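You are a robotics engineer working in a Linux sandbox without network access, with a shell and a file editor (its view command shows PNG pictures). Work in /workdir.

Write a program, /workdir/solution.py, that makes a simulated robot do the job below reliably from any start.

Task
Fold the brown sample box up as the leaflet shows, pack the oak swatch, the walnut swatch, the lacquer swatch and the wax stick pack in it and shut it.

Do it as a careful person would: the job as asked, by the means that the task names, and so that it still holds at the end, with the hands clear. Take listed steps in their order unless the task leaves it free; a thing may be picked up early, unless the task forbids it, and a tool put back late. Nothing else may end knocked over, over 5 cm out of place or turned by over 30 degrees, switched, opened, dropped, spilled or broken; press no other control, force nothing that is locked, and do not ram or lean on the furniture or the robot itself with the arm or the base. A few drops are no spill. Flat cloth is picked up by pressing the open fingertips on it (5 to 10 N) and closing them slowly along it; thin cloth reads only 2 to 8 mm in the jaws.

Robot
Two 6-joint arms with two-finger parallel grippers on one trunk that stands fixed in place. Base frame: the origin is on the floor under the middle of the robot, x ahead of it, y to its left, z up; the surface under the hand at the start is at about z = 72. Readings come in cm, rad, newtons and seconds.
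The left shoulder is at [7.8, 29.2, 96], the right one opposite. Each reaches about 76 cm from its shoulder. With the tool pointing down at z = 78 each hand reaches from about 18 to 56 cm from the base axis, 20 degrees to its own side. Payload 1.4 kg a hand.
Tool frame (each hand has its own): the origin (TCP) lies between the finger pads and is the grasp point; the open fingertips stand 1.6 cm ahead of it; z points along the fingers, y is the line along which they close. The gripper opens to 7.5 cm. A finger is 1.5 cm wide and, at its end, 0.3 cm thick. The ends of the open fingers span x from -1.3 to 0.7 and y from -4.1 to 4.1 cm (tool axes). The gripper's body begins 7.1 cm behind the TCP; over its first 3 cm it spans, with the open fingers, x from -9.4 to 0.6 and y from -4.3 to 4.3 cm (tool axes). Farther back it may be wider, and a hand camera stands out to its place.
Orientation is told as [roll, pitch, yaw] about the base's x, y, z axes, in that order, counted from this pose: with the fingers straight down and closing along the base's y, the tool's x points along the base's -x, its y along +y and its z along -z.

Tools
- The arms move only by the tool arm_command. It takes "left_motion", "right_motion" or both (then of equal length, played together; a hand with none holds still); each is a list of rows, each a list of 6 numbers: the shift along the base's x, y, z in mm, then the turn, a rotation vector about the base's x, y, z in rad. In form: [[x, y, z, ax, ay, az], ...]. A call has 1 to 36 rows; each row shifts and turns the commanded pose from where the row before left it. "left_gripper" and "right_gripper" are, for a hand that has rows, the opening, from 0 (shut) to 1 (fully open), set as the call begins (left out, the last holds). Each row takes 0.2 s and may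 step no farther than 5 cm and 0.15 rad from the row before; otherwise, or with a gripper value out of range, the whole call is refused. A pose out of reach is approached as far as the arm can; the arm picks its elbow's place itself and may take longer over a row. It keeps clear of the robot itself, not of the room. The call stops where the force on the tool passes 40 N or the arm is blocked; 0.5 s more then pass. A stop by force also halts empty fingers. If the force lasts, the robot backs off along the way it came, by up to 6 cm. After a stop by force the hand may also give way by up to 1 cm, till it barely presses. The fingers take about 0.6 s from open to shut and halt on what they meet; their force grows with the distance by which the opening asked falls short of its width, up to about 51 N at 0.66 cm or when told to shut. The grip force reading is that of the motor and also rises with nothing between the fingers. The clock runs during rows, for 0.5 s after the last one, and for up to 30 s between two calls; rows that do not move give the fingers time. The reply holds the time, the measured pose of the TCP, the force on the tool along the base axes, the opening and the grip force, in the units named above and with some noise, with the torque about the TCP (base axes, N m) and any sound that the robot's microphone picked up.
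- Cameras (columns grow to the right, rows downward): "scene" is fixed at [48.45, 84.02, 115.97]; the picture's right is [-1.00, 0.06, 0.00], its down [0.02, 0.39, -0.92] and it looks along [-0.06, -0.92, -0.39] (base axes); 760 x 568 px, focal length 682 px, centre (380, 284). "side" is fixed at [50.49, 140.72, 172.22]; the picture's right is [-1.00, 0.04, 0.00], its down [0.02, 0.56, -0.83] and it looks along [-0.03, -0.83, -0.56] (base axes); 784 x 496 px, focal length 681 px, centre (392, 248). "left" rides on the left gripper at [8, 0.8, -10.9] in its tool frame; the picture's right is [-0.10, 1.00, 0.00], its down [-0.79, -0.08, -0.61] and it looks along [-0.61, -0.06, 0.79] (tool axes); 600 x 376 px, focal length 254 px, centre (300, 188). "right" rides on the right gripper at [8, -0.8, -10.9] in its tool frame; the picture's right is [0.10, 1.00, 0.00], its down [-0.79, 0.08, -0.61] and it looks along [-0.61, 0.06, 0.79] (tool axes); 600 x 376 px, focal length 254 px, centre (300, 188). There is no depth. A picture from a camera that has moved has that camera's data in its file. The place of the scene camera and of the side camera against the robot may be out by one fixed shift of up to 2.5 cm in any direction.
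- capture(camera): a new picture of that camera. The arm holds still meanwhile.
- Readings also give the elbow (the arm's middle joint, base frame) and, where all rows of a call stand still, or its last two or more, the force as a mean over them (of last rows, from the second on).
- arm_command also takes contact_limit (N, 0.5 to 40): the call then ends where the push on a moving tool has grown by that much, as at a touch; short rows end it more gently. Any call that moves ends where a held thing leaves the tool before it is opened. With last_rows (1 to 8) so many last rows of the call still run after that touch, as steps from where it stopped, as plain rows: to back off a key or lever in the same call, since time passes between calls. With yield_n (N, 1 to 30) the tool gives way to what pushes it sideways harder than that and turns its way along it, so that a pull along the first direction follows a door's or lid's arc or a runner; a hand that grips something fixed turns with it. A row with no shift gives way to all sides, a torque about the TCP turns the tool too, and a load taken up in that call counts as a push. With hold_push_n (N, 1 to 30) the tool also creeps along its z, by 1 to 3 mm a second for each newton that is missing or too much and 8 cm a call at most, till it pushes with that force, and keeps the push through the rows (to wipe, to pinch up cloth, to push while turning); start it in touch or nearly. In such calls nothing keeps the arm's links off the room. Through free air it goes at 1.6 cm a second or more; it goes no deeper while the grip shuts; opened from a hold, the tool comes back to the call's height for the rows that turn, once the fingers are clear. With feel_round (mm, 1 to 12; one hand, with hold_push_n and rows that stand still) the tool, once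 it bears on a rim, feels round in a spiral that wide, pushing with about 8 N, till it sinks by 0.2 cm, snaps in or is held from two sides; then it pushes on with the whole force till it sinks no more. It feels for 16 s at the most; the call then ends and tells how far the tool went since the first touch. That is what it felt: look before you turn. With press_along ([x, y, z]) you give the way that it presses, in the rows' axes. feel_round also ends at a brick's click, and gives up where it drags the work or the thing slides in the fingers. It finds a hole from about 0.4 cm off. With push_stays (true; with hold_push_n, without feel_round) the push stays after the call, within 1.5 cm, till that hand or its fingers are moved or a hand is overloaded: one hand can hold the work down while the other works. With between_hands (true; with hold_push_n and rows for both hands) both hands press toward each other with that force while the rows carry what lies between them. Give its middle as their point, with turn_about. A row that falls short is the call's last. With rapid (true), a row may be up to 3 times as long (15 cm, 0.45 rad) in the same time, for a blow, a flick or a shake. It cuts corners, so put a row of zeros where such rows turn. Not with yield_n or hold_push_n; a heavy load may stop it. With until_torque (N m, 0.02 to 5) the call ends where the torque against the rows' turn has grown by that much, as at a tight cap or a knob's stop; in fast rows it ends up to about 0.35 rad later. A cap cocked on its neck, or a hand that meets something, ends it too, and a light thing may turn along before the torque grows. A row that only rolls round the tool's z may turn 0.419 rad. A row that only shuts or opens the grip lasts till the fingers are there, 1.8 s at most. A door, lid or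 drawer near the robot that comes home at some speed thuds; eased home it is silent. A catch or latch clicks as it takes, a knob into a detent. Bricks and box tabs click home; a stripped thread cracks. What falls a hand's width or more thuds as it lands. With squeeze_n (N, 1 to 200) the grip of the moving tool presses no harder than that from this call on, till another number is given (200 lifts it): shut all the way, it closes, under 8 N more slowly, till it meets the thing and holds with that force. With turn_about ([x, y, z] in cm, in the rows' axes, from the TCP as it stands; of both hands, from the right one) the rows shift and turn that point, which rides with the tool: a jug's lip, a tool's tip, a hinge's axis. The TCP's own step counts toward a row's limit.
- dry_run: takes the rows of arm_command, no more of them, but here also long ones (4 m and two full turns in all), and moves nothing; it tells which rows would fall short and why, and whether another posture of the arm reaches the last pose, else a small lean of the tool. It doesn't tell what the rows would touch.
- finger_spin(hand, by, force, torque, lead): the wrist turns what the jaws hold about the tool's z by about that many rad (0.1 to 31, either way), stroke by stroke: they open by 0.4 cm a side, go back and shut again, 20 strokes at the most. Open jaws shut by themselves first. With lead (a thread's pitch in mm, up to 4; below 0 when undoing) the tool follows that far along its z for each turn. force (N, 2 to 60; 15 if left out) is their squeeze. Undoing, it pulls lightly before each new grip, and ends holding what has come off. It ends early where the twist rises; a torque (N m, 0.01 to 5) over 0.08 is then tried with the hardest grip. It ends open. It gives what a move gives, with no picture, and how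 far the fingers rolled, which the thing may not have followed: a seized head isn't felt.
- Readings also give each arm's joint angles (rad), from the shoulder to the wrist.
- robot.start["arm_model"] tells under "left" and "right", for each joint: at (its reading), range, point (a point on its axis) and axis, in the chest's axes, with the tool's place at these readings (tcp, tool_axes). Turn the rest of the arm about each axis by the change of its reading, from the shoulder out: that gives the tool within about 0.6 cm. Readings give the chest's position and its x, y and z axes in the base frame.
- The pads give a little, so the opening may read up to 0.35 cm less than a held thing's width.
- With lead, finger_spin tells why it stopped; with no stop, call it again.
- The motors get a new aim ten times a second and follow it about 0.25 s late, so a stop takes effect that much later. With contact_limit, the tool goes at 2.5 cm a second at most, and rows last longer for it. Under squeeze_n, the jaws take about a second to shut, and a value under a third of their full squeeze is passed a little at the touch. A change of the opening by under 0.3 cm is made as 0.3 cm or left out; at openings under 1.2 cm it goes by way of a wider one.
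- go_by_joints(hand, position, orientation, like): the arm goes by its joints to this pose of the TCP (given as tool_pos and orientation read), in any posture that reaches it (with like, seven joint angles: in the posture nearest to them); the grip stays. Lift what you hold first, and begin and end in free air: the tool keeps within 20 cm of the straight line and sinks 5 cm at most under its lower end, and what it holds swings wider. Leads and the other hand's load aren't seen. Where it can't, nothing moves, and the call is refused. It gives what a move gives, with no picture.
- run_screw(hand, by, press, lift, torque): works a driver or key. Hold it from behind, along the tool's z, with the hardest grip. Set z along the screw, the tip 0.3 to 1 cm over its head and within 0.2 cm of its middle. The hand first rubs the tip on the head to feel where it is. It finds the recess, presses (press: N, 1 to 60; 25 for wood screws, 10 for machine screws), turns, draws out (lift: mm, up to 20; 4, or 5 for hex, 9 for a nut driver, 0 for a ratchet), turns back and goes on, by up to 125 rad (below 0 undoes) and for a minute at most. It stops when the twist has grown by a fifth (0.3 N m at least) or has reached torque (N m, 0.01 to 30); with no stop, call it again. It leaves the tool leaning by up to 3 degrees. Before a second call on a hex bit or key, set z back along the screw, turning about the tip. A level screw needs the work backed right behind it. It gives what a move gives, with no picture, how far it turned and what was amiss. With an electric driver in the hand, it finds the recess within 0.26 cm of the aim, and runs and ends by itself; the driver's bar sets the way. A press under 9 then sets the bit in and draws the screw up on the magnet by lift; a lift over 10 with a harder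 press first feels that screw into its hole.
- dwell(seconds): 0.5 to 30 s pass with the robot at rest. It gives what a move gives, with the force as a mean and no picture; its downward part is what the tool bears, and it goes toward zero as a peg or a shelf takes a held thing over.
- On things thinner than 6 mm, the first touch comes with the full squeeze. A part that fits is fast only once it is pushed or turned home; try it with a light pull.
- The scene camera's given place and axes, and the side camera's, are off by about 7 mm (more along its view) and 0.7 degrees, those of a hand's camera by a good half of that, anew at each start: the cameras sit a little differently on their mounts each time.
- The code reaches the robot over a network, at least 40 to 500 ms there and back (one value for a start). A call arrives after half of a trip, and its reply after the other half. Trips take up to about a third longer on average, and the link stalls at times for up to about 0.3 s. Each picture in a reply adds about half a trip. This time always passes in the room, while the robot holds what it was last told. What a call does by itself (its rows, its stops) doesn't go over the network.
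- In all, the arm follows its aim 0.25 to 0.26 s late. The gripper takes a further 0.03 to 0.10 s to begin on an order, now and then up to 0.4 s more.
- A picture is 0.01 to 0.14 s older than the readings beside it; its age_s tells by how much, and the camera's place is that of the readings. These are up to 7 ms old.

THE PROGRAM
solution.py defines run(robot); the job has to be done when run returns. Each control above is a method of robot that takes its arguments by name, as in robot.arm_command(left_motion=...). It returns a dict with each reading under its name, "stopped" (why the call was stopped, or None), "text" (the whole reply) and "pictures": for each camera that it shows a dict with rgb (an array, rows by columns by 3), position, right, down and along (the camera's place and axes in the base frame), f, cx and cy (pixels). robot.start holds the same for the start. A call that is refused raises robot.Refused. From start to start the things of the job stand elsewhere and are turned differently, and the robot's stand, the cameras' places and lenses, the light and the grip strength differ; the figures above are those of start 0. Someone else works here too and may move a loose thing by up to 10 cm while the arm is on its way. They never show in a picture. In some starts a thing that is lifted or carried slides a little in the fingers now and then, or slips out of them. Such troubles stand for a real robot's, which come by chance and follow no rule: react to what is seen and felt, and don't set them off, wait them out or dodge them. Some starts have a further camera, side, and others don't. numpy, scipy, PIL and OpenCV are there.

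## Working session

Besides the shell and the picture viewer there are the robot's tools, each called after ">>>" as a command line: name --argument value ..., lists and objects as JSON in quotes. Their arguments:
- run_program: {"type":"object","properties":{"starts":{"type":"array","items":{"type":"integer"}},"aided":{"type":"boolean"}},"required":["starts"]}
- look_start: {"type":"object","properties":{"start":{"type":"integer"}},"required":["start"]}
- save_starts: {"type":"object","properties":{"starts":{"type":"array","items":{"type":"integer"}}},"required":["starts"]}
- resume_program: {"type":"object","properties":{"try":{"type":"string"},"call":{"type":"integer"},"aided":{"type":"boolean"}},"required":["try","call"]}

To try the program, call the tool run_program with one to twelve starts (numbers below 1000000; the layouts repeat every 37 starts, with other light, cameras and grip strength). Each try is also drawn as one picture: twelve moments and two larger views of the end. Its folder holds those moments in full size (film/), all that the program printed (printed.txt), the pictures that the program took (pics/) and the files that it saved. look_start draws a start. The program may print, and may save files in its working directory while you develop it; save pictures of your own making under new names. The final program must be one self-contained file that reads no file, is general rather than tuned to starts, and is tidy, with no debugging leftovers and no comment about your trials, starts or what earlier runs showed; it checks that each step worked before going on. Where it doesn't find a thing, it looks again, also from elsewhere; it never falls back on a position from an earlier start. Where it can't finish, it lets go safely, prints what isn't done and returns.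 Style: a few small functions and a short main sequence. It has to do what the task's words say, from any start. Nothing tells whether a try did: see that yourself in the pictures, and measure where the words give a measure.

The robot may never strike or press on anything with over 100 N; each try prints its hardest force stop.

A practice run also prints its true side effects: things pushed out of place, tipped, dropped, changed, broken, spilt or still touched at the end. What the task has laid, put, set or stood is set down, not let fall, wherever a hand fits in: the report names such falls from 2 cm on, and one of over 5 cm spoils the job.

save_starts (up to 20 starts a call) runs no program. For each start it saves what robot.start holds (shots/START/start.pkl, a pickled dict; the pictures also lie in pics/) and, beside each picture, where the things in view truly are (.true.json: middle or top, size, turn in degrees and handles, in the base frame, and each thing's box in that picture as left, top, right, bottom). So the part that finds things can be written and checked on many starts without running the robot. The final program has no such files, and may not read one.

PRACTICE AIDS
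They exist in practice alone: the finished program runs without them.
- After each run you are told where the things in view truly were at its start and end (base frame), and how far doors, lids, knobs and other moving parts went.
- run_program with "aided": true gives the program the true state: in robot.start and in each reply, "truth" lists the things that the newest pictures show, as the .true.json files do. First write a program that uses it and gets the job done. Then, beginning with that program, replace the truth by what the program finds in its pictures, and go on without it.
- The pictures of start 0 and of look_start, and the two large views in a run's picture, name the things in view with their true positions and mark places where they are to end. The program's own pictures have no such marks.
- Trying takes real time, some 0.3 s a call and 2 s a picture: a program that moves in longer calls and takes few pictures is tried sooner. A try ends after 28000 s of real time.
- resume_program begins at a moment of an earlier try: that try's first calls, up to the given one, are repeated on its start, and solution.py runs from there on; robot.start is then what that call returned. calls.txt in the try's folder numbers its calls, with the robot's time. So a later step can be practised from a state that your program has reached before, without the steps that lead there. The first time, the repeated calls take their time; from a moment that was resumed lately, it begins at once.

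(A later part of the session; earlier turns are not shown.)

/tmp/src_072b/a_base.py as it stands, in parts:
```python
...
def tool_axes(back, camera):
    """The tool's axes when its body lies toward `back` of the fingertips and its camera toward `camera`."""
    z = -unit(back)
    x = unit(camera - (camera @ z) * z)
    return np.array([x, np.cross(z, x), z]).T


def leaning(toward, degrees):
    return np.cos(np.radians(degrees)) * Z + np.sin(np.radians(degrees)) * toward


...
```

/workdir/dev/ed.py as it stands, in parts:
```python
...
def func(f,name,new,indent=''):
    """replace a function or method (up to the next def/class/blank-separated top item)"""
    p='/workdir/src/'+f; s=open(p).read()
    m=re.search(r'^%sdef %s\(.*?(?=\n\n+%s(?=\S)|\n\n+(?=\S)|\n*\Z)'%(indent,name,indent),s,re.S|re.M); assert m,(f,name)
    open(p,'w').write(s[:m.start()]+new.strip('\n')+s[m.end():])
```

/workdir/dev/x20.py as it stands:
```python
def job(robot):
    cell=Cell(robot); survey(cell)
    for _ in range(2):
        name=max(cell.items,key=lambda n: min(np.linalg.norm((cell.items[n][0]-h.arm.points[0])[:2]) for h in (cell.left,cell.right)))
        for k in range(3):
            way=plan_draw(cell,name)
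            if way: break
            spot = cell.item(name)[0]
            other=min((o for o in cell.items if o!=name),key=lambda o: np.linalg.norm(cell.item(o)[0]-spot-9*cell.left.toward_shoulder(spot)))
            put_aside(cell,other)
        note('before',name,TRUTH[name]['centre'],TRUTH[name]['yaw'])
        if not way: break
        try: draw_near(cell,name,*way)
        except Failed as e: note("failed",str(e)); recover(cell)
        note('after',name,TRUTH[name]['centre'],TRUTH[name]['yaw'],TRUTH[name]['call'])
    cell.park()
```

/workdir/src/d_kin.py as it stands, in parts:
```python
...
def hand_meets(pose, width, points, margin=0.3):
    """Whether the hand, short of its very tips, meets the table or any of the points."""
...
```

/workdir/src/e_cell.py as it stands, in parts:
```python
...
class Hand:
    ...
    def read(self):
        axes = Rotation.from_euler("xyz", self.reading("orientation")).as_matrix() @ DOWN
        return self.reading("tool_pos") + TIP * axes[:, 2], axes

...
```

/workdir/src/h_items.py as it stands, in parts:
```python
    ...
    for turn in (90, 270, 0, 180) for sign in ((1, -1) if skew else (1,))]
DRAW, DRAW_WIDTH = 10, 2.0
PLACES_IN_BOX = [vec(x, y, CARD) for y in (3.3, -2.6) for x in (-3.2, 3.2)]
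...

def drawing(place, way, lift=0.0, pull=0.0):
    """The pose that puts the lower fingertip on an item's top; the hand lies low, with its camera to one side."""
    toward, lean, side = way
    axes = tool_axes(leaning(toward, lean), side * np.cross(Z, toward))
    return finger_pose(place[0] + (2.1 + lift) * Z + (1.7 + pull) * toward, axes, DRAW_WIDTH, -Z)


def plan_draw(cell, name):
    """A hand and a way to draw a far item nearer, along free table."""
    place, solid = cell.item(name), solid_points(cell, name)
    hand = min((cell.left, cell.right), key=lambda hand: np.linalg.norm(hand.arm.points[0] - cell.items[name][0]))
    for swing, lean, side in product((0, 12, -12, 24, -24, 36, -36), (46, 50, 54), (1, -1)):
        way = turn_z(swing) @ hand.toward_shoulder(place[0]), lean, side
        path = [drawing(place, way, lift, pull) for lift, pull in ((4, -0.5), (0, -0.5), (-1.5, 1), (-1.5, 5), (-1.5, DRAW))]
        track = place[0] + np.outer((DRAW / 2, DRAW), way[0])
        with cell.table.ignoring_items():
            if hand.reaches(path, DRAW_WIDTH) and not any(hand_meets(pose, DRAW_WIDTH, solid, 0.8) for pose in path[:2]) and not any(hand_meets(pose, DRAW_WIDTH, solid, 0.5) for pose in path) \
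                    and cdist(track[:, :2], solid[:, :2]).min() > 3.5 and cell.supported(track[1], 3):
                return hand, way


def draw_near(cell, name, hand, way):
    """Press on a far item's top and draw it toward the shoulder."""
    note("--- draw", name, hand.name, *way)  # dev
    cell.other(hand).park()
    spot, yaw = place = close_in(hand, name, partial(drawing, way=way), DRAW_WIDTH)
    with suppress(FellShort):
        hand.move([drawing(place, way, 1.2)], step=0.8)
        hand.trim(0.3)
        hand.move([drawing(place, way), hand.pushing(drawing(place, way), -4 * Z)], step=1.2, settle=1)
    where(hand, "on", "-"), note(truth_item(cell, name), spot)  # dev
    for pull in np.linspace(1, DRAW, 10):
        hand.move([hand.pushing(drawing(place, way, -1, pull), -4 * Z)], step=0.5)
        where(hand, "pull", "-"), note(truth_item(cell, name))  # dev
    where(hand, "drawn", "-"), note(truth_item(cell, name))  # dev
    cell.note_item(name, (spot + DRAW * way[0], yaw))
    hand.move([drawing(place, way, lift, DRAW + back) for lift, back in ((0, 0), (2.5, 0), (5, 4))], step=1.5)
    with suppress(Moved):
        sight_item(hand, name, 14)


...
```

>>> run_program --starts '[41,17,14]' --aided true

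```text
start 41: the program ran to its end; ended at 103 s after 56 calls; force stops 0; side effects: none; picture: runs/074_start41/film.png
truly, at the start (base frame, cm): brown sample box middle [47.2, -16.2, 72.1], turned -135.0 degrees; oak swatch middle [67.3, 16.9, 72.9], turned 127.0 degrees; brown sample box inside top [47.3, -16.3, 72.3], turned -135.0 degrees; walnut swatch middle [76.0, 13.6, 72.9], turned -105.0 degrees; lacquer swatch middle [65.3, 1.6, 72.9], turned -121.0 degrees; wax stick pack middle [57.0, 17.4, 72.9], turned -14.0 degrees; brown sample box right front ear middle [32.1, -16.8, 72.1], turned to -0.0 degrees (shut 90.0, open 0.0); brown sample box inner wall middle [36.3, -5.4, 72.1], turned to 0.0 degrees (shut 90.0, open 0.0); brown sample box wall top middle [38.1, -7.3, 72.1], turned to -0.0 degrees (shut 90.0, open 0.0); brown sample box front wall middle [40.0, -9.1, 72.1], turned to -0.0 degrees (shut 90.0, open 0.0); brown sample box right side middle [39.4, -24.0, 72.1], turned to 0.0 degrees (shut 90.0, open 0.0); brown sample box left front ear middle [47.6, -1.2, 72.1], turned to -0.0 degrees (shut 90.0, open 0.0); brown sample box left side middle [54.9, -8.4, 72.1], turned to 0.0 degrees (shut 90.0, open 0.0); brown sample box right back ear middle [46.5, -31.0, 72.1], turned to 0.0 degrees (shut 90.0, open 0.0); brown sample box back wall middle [54.3, -23.3, 72.1], turned to -0.0 degrees (shut 90.0, open 0.0); brown sample box left back ear middle [62.0, -15.4, 72.1], turned to 0.0 degrees (shut 90.0, open 0.0)
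truly, at the end (base frame, cm): brown sample box middle [47.2, -16.2, 72.1], turned -135.0 degrees; oak swatch middle [56.3, 8.8, 72.9], turned 156.0 degrees; brown sample box inside top [47.3, -16.3, 72.3], turned -135.0 degrees; walnut swatch middle [76.0, 13.6, 72.9], turned -105.0 degrees; lacquer swatch middle [65.3, 1.6, 72.9], turned -121.0 degrees; wax stick pack middle [56.6, 17.9, 72.9], turned -15.0 degrees; watch pillow middle [6.4, -58.7, 73.9], turned -45.0 degrees; brown sample box right side middle [39.4, -24.0, 72.1], turned to 0.0 degrees (shut 90.0, open 0.0); brown sample box right front ear middle [32.1, -16.8, 72.1], turned to -0.0 degrees (shut 90.0, open 0.0); brown sample box right back ear middle [46.5, -31.0, 72.1], turned to 0.0 degrees (shut 90.0, open 0.0); watch pillow middle [14.1, -66.5, 73.9], turned -45.0 degrees; brown sample box right lid wing middle [54.2, -37.3, 72.1], turned to 0.0 degrees (shut 90.0, open 0.0); long divider middle [3.0, -67.7, 74.7], turned -45.0 degrees
truly, parts that move: brown sample box right front ear turns from 90 (shut) to 0 (open) degrees: -0 at the start, -0 to -0 on the way, -0 at the end; brown sample box inner wall turns from 90 (shut) to 0 (open) degrees: 0 at the start, 0 to 0 on the way, 0 at the end; brown sample box wall top turns from 90 (shut) to 0 (open) degrees: -0 at the start, -0 to -0 on the way, -0 at the end; brown sample box front wall turns from 90 (shut) to 0 (open) degrees: -0 at the start, -0 to -0 on the way, -0 at the end; brown sample box right side turns from 90 (shut) to 0 (open) degrees: 0 at the start, 0 to 0 on the way, 0 at the end; brown sample box left front ear turns from 90 (shut) to 0 (open) degrees: -0 at the start, -0 to -0 on the way, -0 at the end; brown sample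 box left side turns from 90 (shut) to 0 (open) degrees: 0 at the start, 0 to 0 on the way, 0 at the end; brown sample box right back ear turns from 90 (shut) to 0 (open) degrees: 0 at the start, 0 to 0 on the way, 0 at the end

start 17: the program ran to its end; ended at 84 s after 48 calls; force stops 0; side effects: none; picture: runs/074_start17/film.png
truly, at the start (base frame, cm): brown sample box middle [38.3, -12.4, 72.1], turned -134.0 degrees; oak swatch middle [55.4, 20.8, 72.9], turned 96.0 degrees; brown sample box inside top [38.4, -12.6, 72.3], turned -134.0 degrees; walnut swatch middle [44.4, 15.7, 72.9], turned 167.0 degrees; lacquer swatch middle [75.2, 20.5, 72.9], turned 99.0 degrees; wax stick pack middle [66.4, 8.3, 72.9], turned 107.0 degrees; brown sample box front wall middle [31.1, -5.4, 72.1], turned to -0.0 degrees (shut 90.0, open 0.0); brown sample box wall top middle [29.2, -3.6, 72.1], turned to -0.0 degrees (shut 90.0, open 0.0); brown sample box right front ear middle [23.3, -13.2, 72.1], turned to -0.0 degrees (shut 90.0, open 0.0); brown sample box right side middle [30.6, -20.3, 72.1], turned to 0.0 degrees (shut 90.0, open 0.0); brown sample box inner wall middle [27.3, -1.7, 72.1], turned to 0.0 degrees (shut 90.0, open 0.0); brown sample box left front ear middle [38.6, 2.6, 72.1], turned to -0.0 degrees (shut 90.0, open 0.0); brown sample box left side middle [46.0, -4.5, 72.1], turned to 0.0 degrees (shut 90.0, open 0.0); brown sample box back wall middle [45.5, -19.4, 72.1], turned to -0.0 degrees (shut 90.0, open 0.0); brown sample box right back ear middle [37.8, -27.3, 72.1], turned to 0.0 degrees (shut 90.0, open 0.0); brown sample box left back ear middle [53.1, -11.5, 72.1], turned to 0.0 degrees (shut 90.0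, open 0.0)
truly, at the end (base frame, cm): brown sample box middle [38.3, -12.4, 72.1], turned -134.0 degrees; oak swatch middle [55.4, 20.8, 72.9], turned 96.0 degrees; brown sample box inside top [38.4, -12.6, 72.3], turned -134.0 degrees; walnut swatch middle [44.4, 15.7, 72.9], turned 167.0 degrees; lacquer swatch middle [66.7, 21.7, 72.9], turned 99.0 degrees; wax stick pack middle [64.5, 14.2, 72.9], turned 103.0 degrees; brown sample box right back ear middle [37.8, -27.3, 72.1], turned to 0.0 degrees (shut 90.0, open 0.0); brown sample box right side middle [30.6, -20.3, 72.1], turned to 0.0 degrees (shut 90.0, open 0.0); brown sample box right lid wing middle [45.5, -33.4, 72.1], turned to 0.0 degrees (shut 90.0, open 0.0); watch pillow middle [7.1, -59.4, 73.9], turned -45.0 degrees; brown sample box right front ear middle [23.3, -13.2, 72.1], turned to -0.0 degrees (shut 90.0, open 0.0); brown sample box back wall middle [45.5, -19.4, 72.1], turned to -0.0 degrees (shut 90.0, open 0.0); brown sample box lid middle [52.3, -26.1, 72.1], turned to 0.0 degrees (shut 90.0, open 0.0); long divider middle [-4.1, -60.6, 74.7], turned -45.0 degrees
truly, parts that move: brown sample box front wall turns from 90 (shut) to 0 (open) degrees: -0 at the start, -0 to -0 on the way, -0 at the end; brown sample box wall top turns from 90 (shut) to 0 (open) degrees: -0 at the start, -0 to -0 on the way, -0 at the end; brown sample box right front ear turns from 90 (shut) to 0 (open) degrees: -0 at the start, -0 to -0 on the way, -0 at the end; brown sample box right side turns from 90 (shut) to 0 (open) degrees: 0 at the start, 0 to 0 on the way, 0 at the end; brown sample box inner wall turns from 90 (shut) to 0 (open) degrees: 0 at the start, 0 to 0 on the way, 0 at the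 end; brown sample box left front ear turns from 90 (shut) to 0 (open) degrees: -0 at the start, -0 to -0 on the way, -0 at the end; brown sample box left side turns from 90 (shut) to 0 (open) degrees: 0 at the start, 0 to 0 on the way, 0 at the end; brown sample box back wall turns from 90 (shut) to 0 (open) degrees: -0 at the start, -0 to -0 on the way, -0 at the end

start 14: the program ran to its end; ended at 113 s after 65 calls; force stops 0; side effects: none; picture: runs/074_start14/film.png
truly, at the start (base frame, cm): brown sample box middle [31.0, -10.3, 72.1], turned -123.0 degrees; oak swatch middle [47.3, 14.5, 72.9], turned -117.0 degrees; brown sample box inside top [31.2, -10.4, 72.3], turned -123.0 degrees; walnut swatch middle [70.9, 6.3, 72.9], turned 88.0 degrees; lacquer swatch middle [62.2, 13.4, 72.9], turned 18.0 degrees; wax stick pack middle [60.4, 2.1, 72.9], turned -70.0 degrees; brown sample box right side middle [25.0, -19.6, 72.1], turned to 0.0 degrees (shut 90.0, open 0.0); brown sample box back wall middle [39.4, -15.8, 72.1], turned to -0.0 degrees (shut 90.0, open 0.0); brown sample box right back ear middle [33.4, -25.0, 72.1], turned to 0.0 degrees (shut 90.0, open 0.0); brown sample box front wall middle [22.6, -4.9, 72.1], turned to -0.0 degrees (shut 90.0, open 0.0); brown sample box right front ear middle [16.4, -14.0, 72.1], turned to -0.0 degrees (shut 90.0, open 0.0); brown sample box wall top middle [20.4, -3.4, 72.1], turned to -0.0 degrees (shut 90.0, open 0.0); brown sample box left side middle [37.0, -1.1, 72.1], turned to 0.0 degrees (shut 90.0, open 0.0); brown sample box inner wall middle [18.2, -1.9, 72.1], turned to -0.0 degrees (shut 90.0, open 0.0); brown sample box left back ear middle [45.4, -6.6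, 72.1], turned to 0.0 degrees (shut 90.0, open 0.0); brown sample box lid middle [47.4, -21.0, 72.1], turned to -0.0 degrees (shut 90.0, open 0.0)
truly, at the end (base frame, cm): brown sample box middle [31.0, -10.3, 72.1], turned -123.0 degrees; oak swatch middle [47.3, 14.5, 72.9], turned -117.0 degrees; brown sample box inside top [31.2, -10.4, 72.3], turned -123.0 degrees; walnut swatch middle [71.2, 6.2, 72.9], turned 86.0 degrees; lacquer swatch middle [56.9, 24.2, 72.9], turned -7.0 degrees; wax stick pack middle [60.4, 2.1, 72.9], turned -70.0 degrees; brown sample box right back ear middle [33.4, -25.0, 72.1], turned to 0.0 degrees (shut 90.0, open 0.0); brown sample box right side middle [25.0, -19.6, 72.1], turned to 0.0 degrees (shut 90.0, open 0.0); brown sample box right lid wing middle [42.2, -29.5, 72.1], turned to 0.0 degrees (shut 90.0, open 0.0); brown sample box right front ear middle [16.4, -14.0, 72.1], turned to -0.0 degrees (shut 90.0, open 0.0); watch pillow middle [7.1, -66.5, 73.9], turned -45.0 degrees; brown sample box back wall middle [39.4, -15.8, 72.1], turned to -0.0 degrees (shut 90.0, open 0.0); brown sample box lid middle [47.4, -21.0, 72.1], turned to -0.0 degrees (shut 90.0, open 0.0)
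truly, parts that move: brown sample box right side turns from 90 (shut) to 0 (open) degrees: 0 at the start, 0 to 0 on the way, 0 at the end; brown sample box back wall turns from 90 (shut) to 0 (open) degrees: -0 at the start, -0 to -0 on the way, -0 at the end; brown sample box right back ear turns from 90 (shut) to 0 (open) degrees: 0 at the start, 0 to 0 on the way, 0 at the end; brown sample box front wall turns from 90 (shut) to 0 (open) degrees: -0 at the start, -0 to -0 on the way, -0 at the end; brown sample box right front ear turns from 90 (shut) to 0 (open) degrees: -0 at the start, -0 to -0 on the way, -0 at the end; brown sample box wall top turns from 90 (shut) to 0 (open) degrees: -0 at the start, -0 to -0 on the way, -0 at the end; brown sample box left side turns from 90 (shut) to 0 (open) degrees: 0 at the start, 0 to 0 on the way, 0 at the end; brown sample box inner wall turns from 90 (shut) to 0 (open) degrees: -0 at the start, -0 to -0 on the way, -0 at the end
```

```bash
cd /workdir; for s in 41 17 14; do echo "== $s"; awk '/--- draw/{f=1} f' runs/074_start$s/log.txt | grep -v "^located\|^END\|trim\|resync" | sed 's/ boxerr.*//; s/ w [0-9.]* g [0-9]*//' | awk '/^\[/{printf " item %s\n",$0; next} /pull|  on /{printf "%s",$0; next} {print}' | awk '/pull/{k++; if(k%10==5||k%10==7||k%10==8||k%10==9)next} {print}' | cut -c1-130; done
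```

```text
== 41
== 17
--- draw lacquer swatch left [0.6,-0.8,0.0] 50 1
  sight 12 lacquer swatch [0.1,-0.2,-1.5] -0.94 0.89
  sight 14 lacquer swatch [-0.2,-0.1,-1.5] -0.52 0.92
  on 17 l tip [-49.7,2.5,1.6] F [1,-2,6]  item [-49.3,3.7,0.8] 53 [-50.22,3.35,-1.51]
  pull 18 l tip [-49.7,2.4,1.6] F [0,-1,7]  item [-49.3,3.7,0.8] 53
  pull 19 l tip [-49.2,1.9,1.6] F [-4,4,3]  item [-48.9,3.3,0.8] 53
  pull 20 l tip [-48.6,1.0,1.6] F [-2,3,4]  item [-48.3,2.4,0.8] 53
  pull 21 l tip [-47.9,0.2,1.6] F [-2,3,4]  item [-47.6,1.5,0.8] 53
  pull 23 l tip [-46.9,-1.3,1.6] F [1,2,4]  item [-46.7,0.1,0.8] 53
  pull 27 l tip [-44.6,-4.5,1.6] F [-2,2,4]  item [-44.4,-3.1,0.8] 53
  drawn 27 l tip [-44.6,-4.5,1.6] F [-2,2,4] 
 item [-44.4,-3.1,0.8] 53
  sight 29 lacquer swatch [-0.6,1.0,-1.4] -0.53 0.93
after lacquer swatch [66.7, 21.7, 72.9] 99.0 29
before wax stick pack [66.4, 8.3, 72.9] 107.0
--- draw wax stick pack left [0.42,-0.91,0.0] 46 1
  sight 31 wax stick pack [0.4,-0.3,-0.9] 1.39 0.95
  sight 33 wax stick pack [-3.0,-5.3,-1.3] -5.17 0.4
failed the wax stick pack was moved
items True oak [55.8,20.9] wal [44.9,16.2] lac [67.4,22.1] wax [65.2,14.6]
after wax stick pack [64.5, 14.2, 72.9] 103.0 46
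== 14
--- draw walnut swatch left [0.23,-0.97,0.0] 46 1
  sight 28 walnut swatch [0.7,-0.5,0.3] 1.58 0.83
  sight 30 walnut swatch [0.1,-0.0,0.4] -0.71 0.74
  on 33 l tip [-35.3,23.5,3.6] F [1,2,5]  item [-35.6,24.6,0.8] 31 [-35.51,24.17,0.36]
  pull 34 l tip [-35.2,23.4,3.6] F [0,0,7]  item [-35.6,24.6,0.8] 31
  pull 35 l tip [-35.0,22.6,3.7] F [-1,5,4]  item [-35.6,24.6,0.8] 31
  pull 36 l tip [-34.3,20.5,2.2] F [0,1,1]  item [-35.7,24.6,0.8] 30
  pull 37 l tip [-34.3,19.7,1.8] F [0,3,3]  item [-35.7,24.6,0.8] 30
  pull 39 l tip [-33.6,17.8,1.8] F [-1,5,1]  item [-35.7,24.6,0.8] 30
  pull 43 l tip [-32.8,13.8,1.7] F [0,4,2]  item [-35.7,24.6,0.8] 30
  drawn 43 l tip [-32.8,13.8,1.7] F [0,4,2] 
 item [-35.7,24.6,0.8] 30
  sight 45 walnut swatch [-3.2,10.2,0.4] -3.44 -0.37
after walnut swatch [71.1, 6.2, 72.9] 87.0 45
before walnut swatch [71.1, 6.2, 72.9] 87.0
--- draw walnut swatch left [0.23,-0.97,0.0] 46 1
  sight 47 walnut swatch [0.5,-0.3,0.3] 2.98 0.83
  sight 50 walnut swatch [0.3,0.1,0.5] -0.5 0.77
  on 52 l tip [-35.3,23.7,3.5] F [0,2,4]  item [-35.7,24.7,0.8] 30 [-35.56,24.39,0.47]
  pull 53 l tip [-35.4,23.6,3.6] F [0,2,4]  item [-35.7,24.7,0.8] 30
  pull 54 l tip [-35.0,22.8,3.6] F [-1,5,4]  item [-35.7,24.7,0.8] 30
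  pull 55 l tip [-34.5,20.4,1.9] F [0,-2,6]  item [-35.7,24.7,0.8] 30
  pull 56 l tip [-34.3,19.9,1.8] F [-1,3,3]  item [-35.7,24.7,0.8] 29
  pull 58 l tip [-33.8,17.9,1.8] F [0,4,2]  item [-35.7,24.7,0.8] 29
  pull 62 l tip [-32.8,14.0,1.7] F [0,3,1]  item [-35.7,24.7,0.8] 29
  drawn 62 l tip [-32.8,14.0,1.7] F [0,3,1] 
 item [-35.7,24.7,0.8] 29
  sight 64 walnut swatch [-3.2,10.1,0.4] -2.67 -0.39
after walnut swatch [71.2, 6.2, 72.9] 86.0 64
```

```bash
cd /workdir; python3 - <<'EOF'
exec(open('/workdir/dev/ed.py').read())
func('h_items.py','drawing','''def drawing(place, way, lift=0.0, pull=0.0):
    """The pose that puts the shut fingertips on an item's top; the hand lies low, with its camera to one side."""
    toward, lean, side = way
    return place[0] + (2.1 + lift) * Z + pull * toward, tool_axes(leaning(toward, lean), side * np.cross(Z, toward))
''')
s=open('src/h_items.py').read()
s=s.replace('DRAW, DRAW_WIDTH = 10, 2.0','DRAW = 10').replace('DRAW_WIDTH','0').replace('(46, 50, 54), (1, -1))','(50, 55, 60), (1, -1))')
s=s.replace('((4, -0.5), (0, -0.5), (-1.5, 1), (-1.5, 5), (-1.5, DRAW))]','((3, 1), (0, 1), (0, 5), (0, DRAW))]')
s=s.replace(' and not any(hand_meets(pose, 0, solid, 0.8) for pose in path[:2]) and not any(hand_meets(pose, 0, solid, 0.5) for pose in path)',' and not any(hand_meets(pose, 0, solid, 1) for pose in path)')
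s=s.replace('drawing(place, way, -1, pull)','drawing(place, way, 0, pull)').replace('np.linspace(1, DRAW, 10):','(1, 2, 3, 4, 6, DRAW):')
open('src/h_items.py','w').write(s)
EOF
sed -i 's/for _ in range(2):/for _ in range(1):/; s/for k in range(3):/for k in range(4):/' dev/x20.py; dev/mk2 dev/x20.py; dev/dry x20.py 4 8 14 35| cut -c1-100; grep -h "^---" /tmp/fake/out{4,8,14,35}.txt
```

```text
4  carry 1 steer 0 haz 0 unr 0 1.4s |  | 
8  carry 0 steer 0 haz 0 unr 0 0.9s |  | 
14  carry 1 steer 0 haz 0 unr 0 1.4s |  | 
35  carry 0 steer 0 haz 0 unr 0 1.0s |  | 
--- carry oak swatch left 0 46 1 1.2 [-43.84,-17.25,0.0] -47.86 2
--- draw walnut swatch left [0.53,-0.85,0.0] 50 1
--- draw walnut swatch left [0.2,-0.98,0.0] 50 1
--- carry lacquer swatch left 180 36 1 0 [-47.08,4.01,0.0] -240.18 3
--- draw walnut swatch left [0.22,-0.97,0.0] 50 1
--- draw walnut swatch left [0.53,-0.85,0.0] 50 1
```

>>> run_program --starts '[41,14,8]' --aided true

```text
start 41: the program ran to its end; ended at 28 s after 14 calls; force stops 0; side effects: none; picture: runs/075_start41/film.png
truly, at the start (base frame, cm): brown sample box middle [47.2, -16.2, 72.1], turned -135.0 degrees; oak swatch middle [67.3, 16.9, 72.9], turned 127.0 degrees; brown sample box inside top [47.3, -16.3, 72.3], turned -135.0 degrees; walnut swatch middle [76.0, 13.6, 72.9], turned -105.0 degrees; lacquer swatch middle [65.3, 1.6, 72.9], turned -121.0 degrees; wax stick pack middle [57.0, 17.4, 72.9], turned -14.0 degrees; brown sample box right front ear middle [32.1, -16.8, 72.1], turned to -0.0 degrees (shut 90.0, open 0.0); brown sample box inner wall middle [36.3, -5.4, 72.1], turned to 0.0 degrees (shut 90.0, open 0.0); brown sample box wall top middle [38.1, -7.3, 72.1], turned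 to -0.0 degrees (shut 90.0, open 0.0); brown sample box front wall middle [40.0, -9.1, 72.1], turned to -0.0 degrees (shut 90.0, open 0.0); brown sample box right side middle [39.4, -24.0, 72.1], turned to 0.0 degrees (shut 90.0, open 0.0); brown sample box left front ear middle [47.6, -1.2, 72.1], turned to -0.0 degrees (shut 90.0, open 0.0); brown sample box left side middle [54.9, -8.4, 72.1], turned to 0.0 degrees (shut 90.0, open 0.0); brown sample box right back ear middle [46.5, -31.0, 72.1], turned to 0.0 degrees (shut 90.0, open 0.0); brown sample box back wall middle [54.3, -23.3, 72.1], turned to -0.0 degrees (shut 90.0, open 0.0); brown sample box left back ear middle [62.0, -15.4, 72.1], turned to 0.0 degrees (shut 90.0, open 0.0)
truly, at the end (base frame, cm): brown sample box middle [47.2, -16.2, 72.1], turned -135.0 degrees; oak swatch middle [62.9, 11.0, 72.9], turned 128.0 degrees; brown sample box inside top [47.3, -16.3, 72.3], turned -135.0 degrees; walnut swatch middle [76.0, 13.6, 72.9], turned -105.0 degrees; lacquer swatch middle [65.3, 1.6, 72.9], turned -121.0 degrees; wax stick pack middle [57.0, 17.4, 72.9], turned -14.0 degrees; brown sample box left front ear middle [47.6, -1.2, 72.1], turned to -0.0 degrees (shut 90.0, open 0.0); brown sample box left side middle [54.9, -8.4, 72.1], turned to 0.0 degrees (shut 90.0, open 0.0); brown sample box left back ear middle [62.0, -15.4, 72.1], turned to 0.0 degrees (shut 90.0, open 0.0); watch pillow middle [6.4, -58.7, 73.9], turned -45.0 degrees; brown sample box right side middle [39.4, -24.0, 72.1], turned to 0.0 degrees (shut 90.0, open 0.0); leaflet middle [90.8, -9.5, 85.3], turned -135.0 degrees; brown sample box wall top middle [38.1, -7.3, 72.1], turned to -0.0 degrees (shut 90.0, open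 0.0); brown sample box right front ear middle [32.1, -16.8, 72.1], turned to -0.0 degrees (shut 90.0, open 0.0); brown sample box front wall middle [40.0, -9.1, 72.1], turned to -0.0 degrees (shut 90.0, open 0.0); brown sample box inner wall middle [36.3, -5.4, 72.1], turned to 0.0 degrees (shut 90.0, open 0.0)
truly, parts that move: brown sample box right front ear turns from 90 (shut) to 0 (open) degrees: -0 at the start, -0 to -0 on the way, -0 at the end; brown sample box inner wall turns from 90 (shut) to 0 (open) degrees: 0 at the start, 0 to 0 on the way, 0 at the end; brown sample box wall top turns from 90 (shut) to 0 (open) degrees: -0 at the start, -0 to -0 on the way, -0 at the end; brown sample box front wall turns from 90 (shut) to 0 (open) degrees: -0 at the start, -0 to -0 on the way, -0 at the end; brown sample box right side turns from 90 (shut) to 0 (open) degrees: 0 at the start, 0 to 0 on the way, 0 at the end; brown sample box left front ear turns from 90 (shut) to 0 (open) degrees: -0 at the start, -0 to -0 on the way, -0 at the end; brown sample box left side turns from 90 (shut) to 0 (open) degrees: 0 at the start, 0 to 0 on the way, 0 at the end; brown sample box right back ear turns from 90 (shut) to 0 (open) degrees: 0 at the start, 0 to 0 on the way, 0 at the end

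start 14: the program ran to its end; ended at 81 s after 42 calls; force stops 0; side effects: none; picture: runs/075_start14/film.png
truly, at the start (base frame, cm): brown sample box middle [31.0, -10.3, 72.1], turned -123.0 degrees; oak swatch middle [47.3, 14.5, 72.9], turned -117.0 degrees; brown sample box inside top [31.2, -10.4, 72.3], turned -123.0 degrees; walnut swatch middle [70.9, 6.3, 72.9], turned 88.0 degrees; lacquer swatch middle [62.2, 13.4, 72.9], turned 18.0 degrees; wax stick pack middle [60.4, 2.1, 72.9], turned -70.0 degrees; brown sample box right side middle [25.0, -19.6, 72.1], turned to 0.0 degrees (shut 90.0, open 0.0); brown sample box back wall middle [39.4, -15.8, 72.1], turned to -0.0 degrees (shut 90.0, open 0.0); brown sample box right back ear middle [33.4, -25.0, 72.1], turned to 0.0 degrees (shut 90.0, open 0.0); brown sample box front wall middle [22.6, -4.9, 72.1], turned to -0.0 degrees (shut 90.0, open 0.0); brown sample box right front ear middle [16.4, -14.0, 72.1], turned to -0.0 degrees (shut 90.0, open 0.0); brown sample box wall top middle [20.4, -3.4, 72.1], turned to -0.0 degrees (shut 90.0, open 0.0); brown sample box left side middle [37.0, -1.1, 72.1], turned to 0.0 degrees (shut 90.0, open 0.0); brown sample box inner wall middle [18.2, -1.9, 72.1], turned to -0.0 degrees (shut 90.0, open 0.0); brown sample box left back ear middle [45.4, -6.6, 72.1], turned to 0.0 degrees (shut 90.0, open 0.0); brown sample box lid middle [47.4, -21.0, 72.1], turned to -0.0 degrees (shut 90.0, open 0.0)
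truly, at the end (base frame, cm): brown sample box middle [31.0, -10.3, 72.1], turned -123.0 degrees; oak swatch middle [47.3, 14.5, 72.9], turned -117.0 degrees; brown sample box inside top [31.2, -10.4, 72.3], turned -123.0 degrees; walnut swatch middle [70.9, 6.3, 72.9], turned 88.0 degrees; lacquer swatch middle [56.8, 24.2, 72.9], turned -7.0 degrees; wax stick pack middle [60.4, 2.1, 72.9], turned -70.0 degrees; brown sample box right back ear middle [33.4, -25.0, 72.1], turned to 0.0 degrees (shut 90.0, open 0.0); brown sample box right side middle [25.0, -19.6, 72.1], turned to 0.0 degrees (shut 90.0, open 0.0); brown sample box right lid wing middle [42.2, -29.5, 72.1], turned to 0.0 degrees (shut 90.0, open 0.0); brown sample box right front ear middle [16.4, -14.0, 72.1], turned to -0.0 degrees (shut 90.0, open 0.0); watch pillow middle [7.1, -66.5, 73.9], turned -45.0 degrees; brown sample box back wall middle [39.4, -15.8, 72.1], turned to -0.0 degrees (shut 90.0, open 0.0); brown sample box lid middle [47.4, -21.0, 72.1], turned to -0.0 degrees (shut 90.0, open 0.0)
truly, parts that move: brown sample box right side turns from 90 (shut) to 0 (open) degrees: 0 at the start, 0 to 0 on the way, 0 at the end; brown sample box back wall turns from 90 (shut) to 0 (open) degrees: -0 at the start, -0 to -0 on the way, -0 at the end; brown sample box right back ear turns from 90 (shut) to 0 (open) degrees: 0 at the start, 0 to 0 on the way, 0 at the end; brown sample box front wall turns from 90 (shut) to 0 (open) degrees: -0 at the start, -0 to -0 on the way, -0 at the end; brown sample box right front ear turns from 90 (shut) to 0 (open) degrees: -0 at the start, -0 to -0 on the way, -0 at the end; brown sample box wall top turns from 90 (shut) to 0 (open) degrees: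 -0 at the start, -0 to -0 on the way, -0 at the end; brown sample box left side turns from 90 (shut) to 0 (open) degrees: 0 at the start, 0 to 0 on the way, 0 at the end; brown sample box inner wall turns from 90 (shut) to 0 (open) degrees: -0 at the start, -0 to -0 on the way, -0 at the end

start 8: the program ran to its end; ended at 80 s after 39 calls; force stops 0; side effects: none; picture: runs/075_start8/film.png
truly, at the start (base frame, cm): brown sample box middle [33.8, -24.8, 72.1], turned -122.0 degrees; oak swatch middle [51.4, 5.6, 72.9], turned 78.0 degrees; brown sample box inside top [33.9, -24.9, 72.3], turned -122.0 degrees; walnut swatch middle [70.4, 5.6, 72.9], turned 103.0 degrees; lacquer swatch middle [45.9, -8.6, 72.9], turned 109.0 degrees; wax stick pack middle [57.0, -13.6, 72.9], turned 79.0 degrees; brown sample box front wall middle [25.3, -19.4, 72.1], turned to -0.0 degrees (shut 90.0, open 0.0); brown sample box left side middle [39.7, -15.5, 72.1], turned to 0.0 degrees (shut 90.0, open 0.0); brown sample box wall top middle [23.0, -18.0, 72.1], turned to -0.0 degrees (shut 90.0, open 0.0); brown sample box back wall middle [42.2, -30.2, 72.1], turned to -0.0 degrees (shut 90.0, open 0.0); brown sample box right side middle [27.8, -34.1, 72.1], turned to 0.0 degrees (shut 90.0, open 0.0); brown sample box left front ear middle [31.0, -10.0, 72.1], turned to -0.0 degrees (shut 90.0, open 0.0); brown sample box inner wall middle [20.8, -16.6, 72.1], turned to 0.0 degrees (shut 90.0, open 0.0); brown sample box right front ear middle [19.2, -28.6, 72.1], turned to -0.0 degrees (shut 90.0, open 0.0); brown sample box left back ear middle [48.1, -20.9, 72.1], turned to 0.0 degrees (shut 90.0, open 0.0); brown sample box right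 back ear middle [36.3, -39.4, 72.1], turned to 0.0 degrees (shut 90.0, open 0.0)
truly, at the end (base frame, cm): brown sample box middle [33.8, -24.8, 72.1], turned -122.0 degrees; oak swatch middle [51.4, 5.6, 72.9], turned 78.0 degrees; brown sample box inside top [33.9, -24.9, 72.3], turned -122.0 degrees; walnut swatch middle [70.4, 5.5, 72.9], turned 103.0 degrees; lacquer swatch middle [45.9, -8.6, 72.9], turned 109.0 degrees; wax stick pack middle [57.0, -13.6, 72.9], turned 79.0 degrees; brown sample box right side middle [27.8, -34.1, 72.1], turned to 0.0 degrees (shut 90.0, open 0.0); brown sample box right front ear middle [19.2, -28.6, 72.1], turned to -0.0 degrees (shut 90.0, open 0.0); brown sample box right back ear middle [36.3, -39.4, 72.1], turned to 0.0 degrees (shut 90.0, open 0.0); brown sample box front wall middle [25.3, -19.4, 72.1], turned to -0.0 degrees (shut 90.0, open 0.0); brown sample box back wall middle [42.2, -30.2, 72.1], turned to -0.0 degrees (shut 90.0, open 0.0); brown sample box wall top middle [23.0, -18.0, 72.1], turned to -0.0 degrees (shut 90.0, open 0.0); brown sample box right lid wing middle [45.1, -43.9, 72.1], turned to 0.0 degrees (shut 90.0, open 0.0); brown sample box inner wall middle [20.8, -16.6, 72.1], turned to 0.0 degrees (shut 90.0, open 0.0); brown sample box lid middle [50.2, -35.3, 72.1], turned to 0.0 degrees (shut 90.0, open 0.0); brown sample box left side middle [39.7, -15.5, 72.1], turned to 0.0 degrees (shut 90.0, open 0.0)
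truly, parts that move: brown sample box front wall turns from 90 (shut) to 0 (open) degrees: -0 at the start, -0 to -0 on the way, -0 at the end; brown sample box left side turns from 90 (shut) to 0 (open) degrees: 0 at the start, 0 to 0 on the way, 0 at the end; brown sample box wall top turns from 90 (shut) to 0 (open) degrees: -0 at the start, -0 to -0 on the way, -0 at the end; brown sample box back wall turns from 90 (shut) to 0 (open) degrees: -0 at the start, -0 to -0 on the way, -0 at the end; brown sample box right side turns from 90 (shut) to 0 (open) degrees: 0 at the start, 0 to 0 on the way, 0 at the end; brown sample box left front ear turns from 90 (shut) to 0 (open) degrees: -0 at the start, -0 to -0 on the way, -0 at the end; brown sample box inner wall turns from 90 (shut) to 0 (open) degrees: 0 at the start, 0 to 0 on the way, 0 at the end; brown sample box right front ear turns from 90 (shut) to 0 (open) degrees: -0 at the start, -0 to -0 on the way, -0 at the end
```

```bash
cd /workdir; for s in 41 14 8; do echo "== $s"; awk '/--- draw/{f=1} f' runs/075_start$s/log.txt | grep -v "^located\|^END\|trim\|resync" | sed 's/ boxerr.*//; s/ w [0-9.]* g [0-9]*//' | awk '/^\[/{printf " item %s\n",$0; next} /pull|  on /{printf "%s",$0; next} {print}' | cut -c1-130; done
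```

```text
== 41
== 14
--- draw walnut swatch left [0.23,-0.97,0.0] 50 1
  sight 28 walnut swatch [0.8,-0.8,0.5] 1.59 0.88
  sight 30 walnut swatch [0.0,0.1,0.5] -0.28 0.74
  on 33 l tip [-35.4,24.2,2.8] F [0,-2,5]  item [-35.7,24.4,0.8] 31 [-35.54,24.11,0.52]
  pull 34 l tip [-35.3,23.7,2.9] F [-1,2,2]  item [-35.7,24.4,0.8] 31
  pull 35 l tip [-35.0,22.7,2.9] F [0,2,4]  item [-35.7,24.4,0.8] 31
  pull 36 l tip [-34.8,21.7,2.9] F [-1,2,4]  item [-35.7,24.4,0.8] 31
  pull 37 l tip [-34.5,20.8,2.8] F [0,2,4]  item [-35.7,24.4,0.8] 31
  pull 38 l tip [-33.7,17.9,1.1] F [-1,4,0]  item [-35.7,24.4,0.8] 31
  pull 39 l tip [-32.8,14.1,1.0] F [0,3,2]  item [-35.7,24.4,0.8] 31
  drawn 39 l tip [-32.8,14.1,1.0] F [0,3,2] 
 item [-35.7,24.4,0.8] 31
  sight 41 walnut swatch [-4.2,11.9,-0.9] -3.87 -0.32
after walnut swatch [70.9, 6.3, 72.9] 88.0 41
== 8
--- draw walnut swatch left [0.21,-0.98,0.0] 50 1
  sight 12 walnut swatch [-0.4,-0.4,-0.7] 0.09 0.77
  sight 14 walnut swatch [0.1,0.0,-0.7] -0.3 0.73
  on 16 l tip [-45.6,14.3,1.4] F [-1,2,3]  item [-45.1,15.0,0.8] 45 [-45.65,14.37,-0.73]
  pull 17 l tip [-45.5,13.7,1.4] F [-2,3,2]  item [-45.1,15.0,0.8] 45
  pull 18 l tip [-45.2,12.6,1.4] F [-1,1,2]  item [-45.2,14.9,0.8] 45
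  pull 19 l tip [-45.0,11.7,1.4] F [-1,2,2]  item [-45.2,14.9,0.8] 45
  pull 20 l tip [-44.4,9.3,-0.5] F [0,-1,3]  item [-45.1,15.0,0.8] 45
  pull 21 l tip [-44.0,7.6,-0.5] F [0,2,2]  item [-45.1,15.0,0.8] 45
  pull 22 l tip [-43.2,3.7,-0.5] F [1,3,2]  item [-45.1,15.0,0.8] 45
  drawn 22 l tip [-43.2,3.7,-0.5] F [1,3,2] 
 item [-45.1,15.0,0.8] 45
  sight 24 walnut swatch None None -0.03
failed the walnut swatch is not where it was
items True oak [51.8,5.8] wal [71.4,6.5] lac [46.1,-8.4] wax [56.9,-13.6]
after walnut swatch [70.4, 5.5, 72.9] 103.0 37
```

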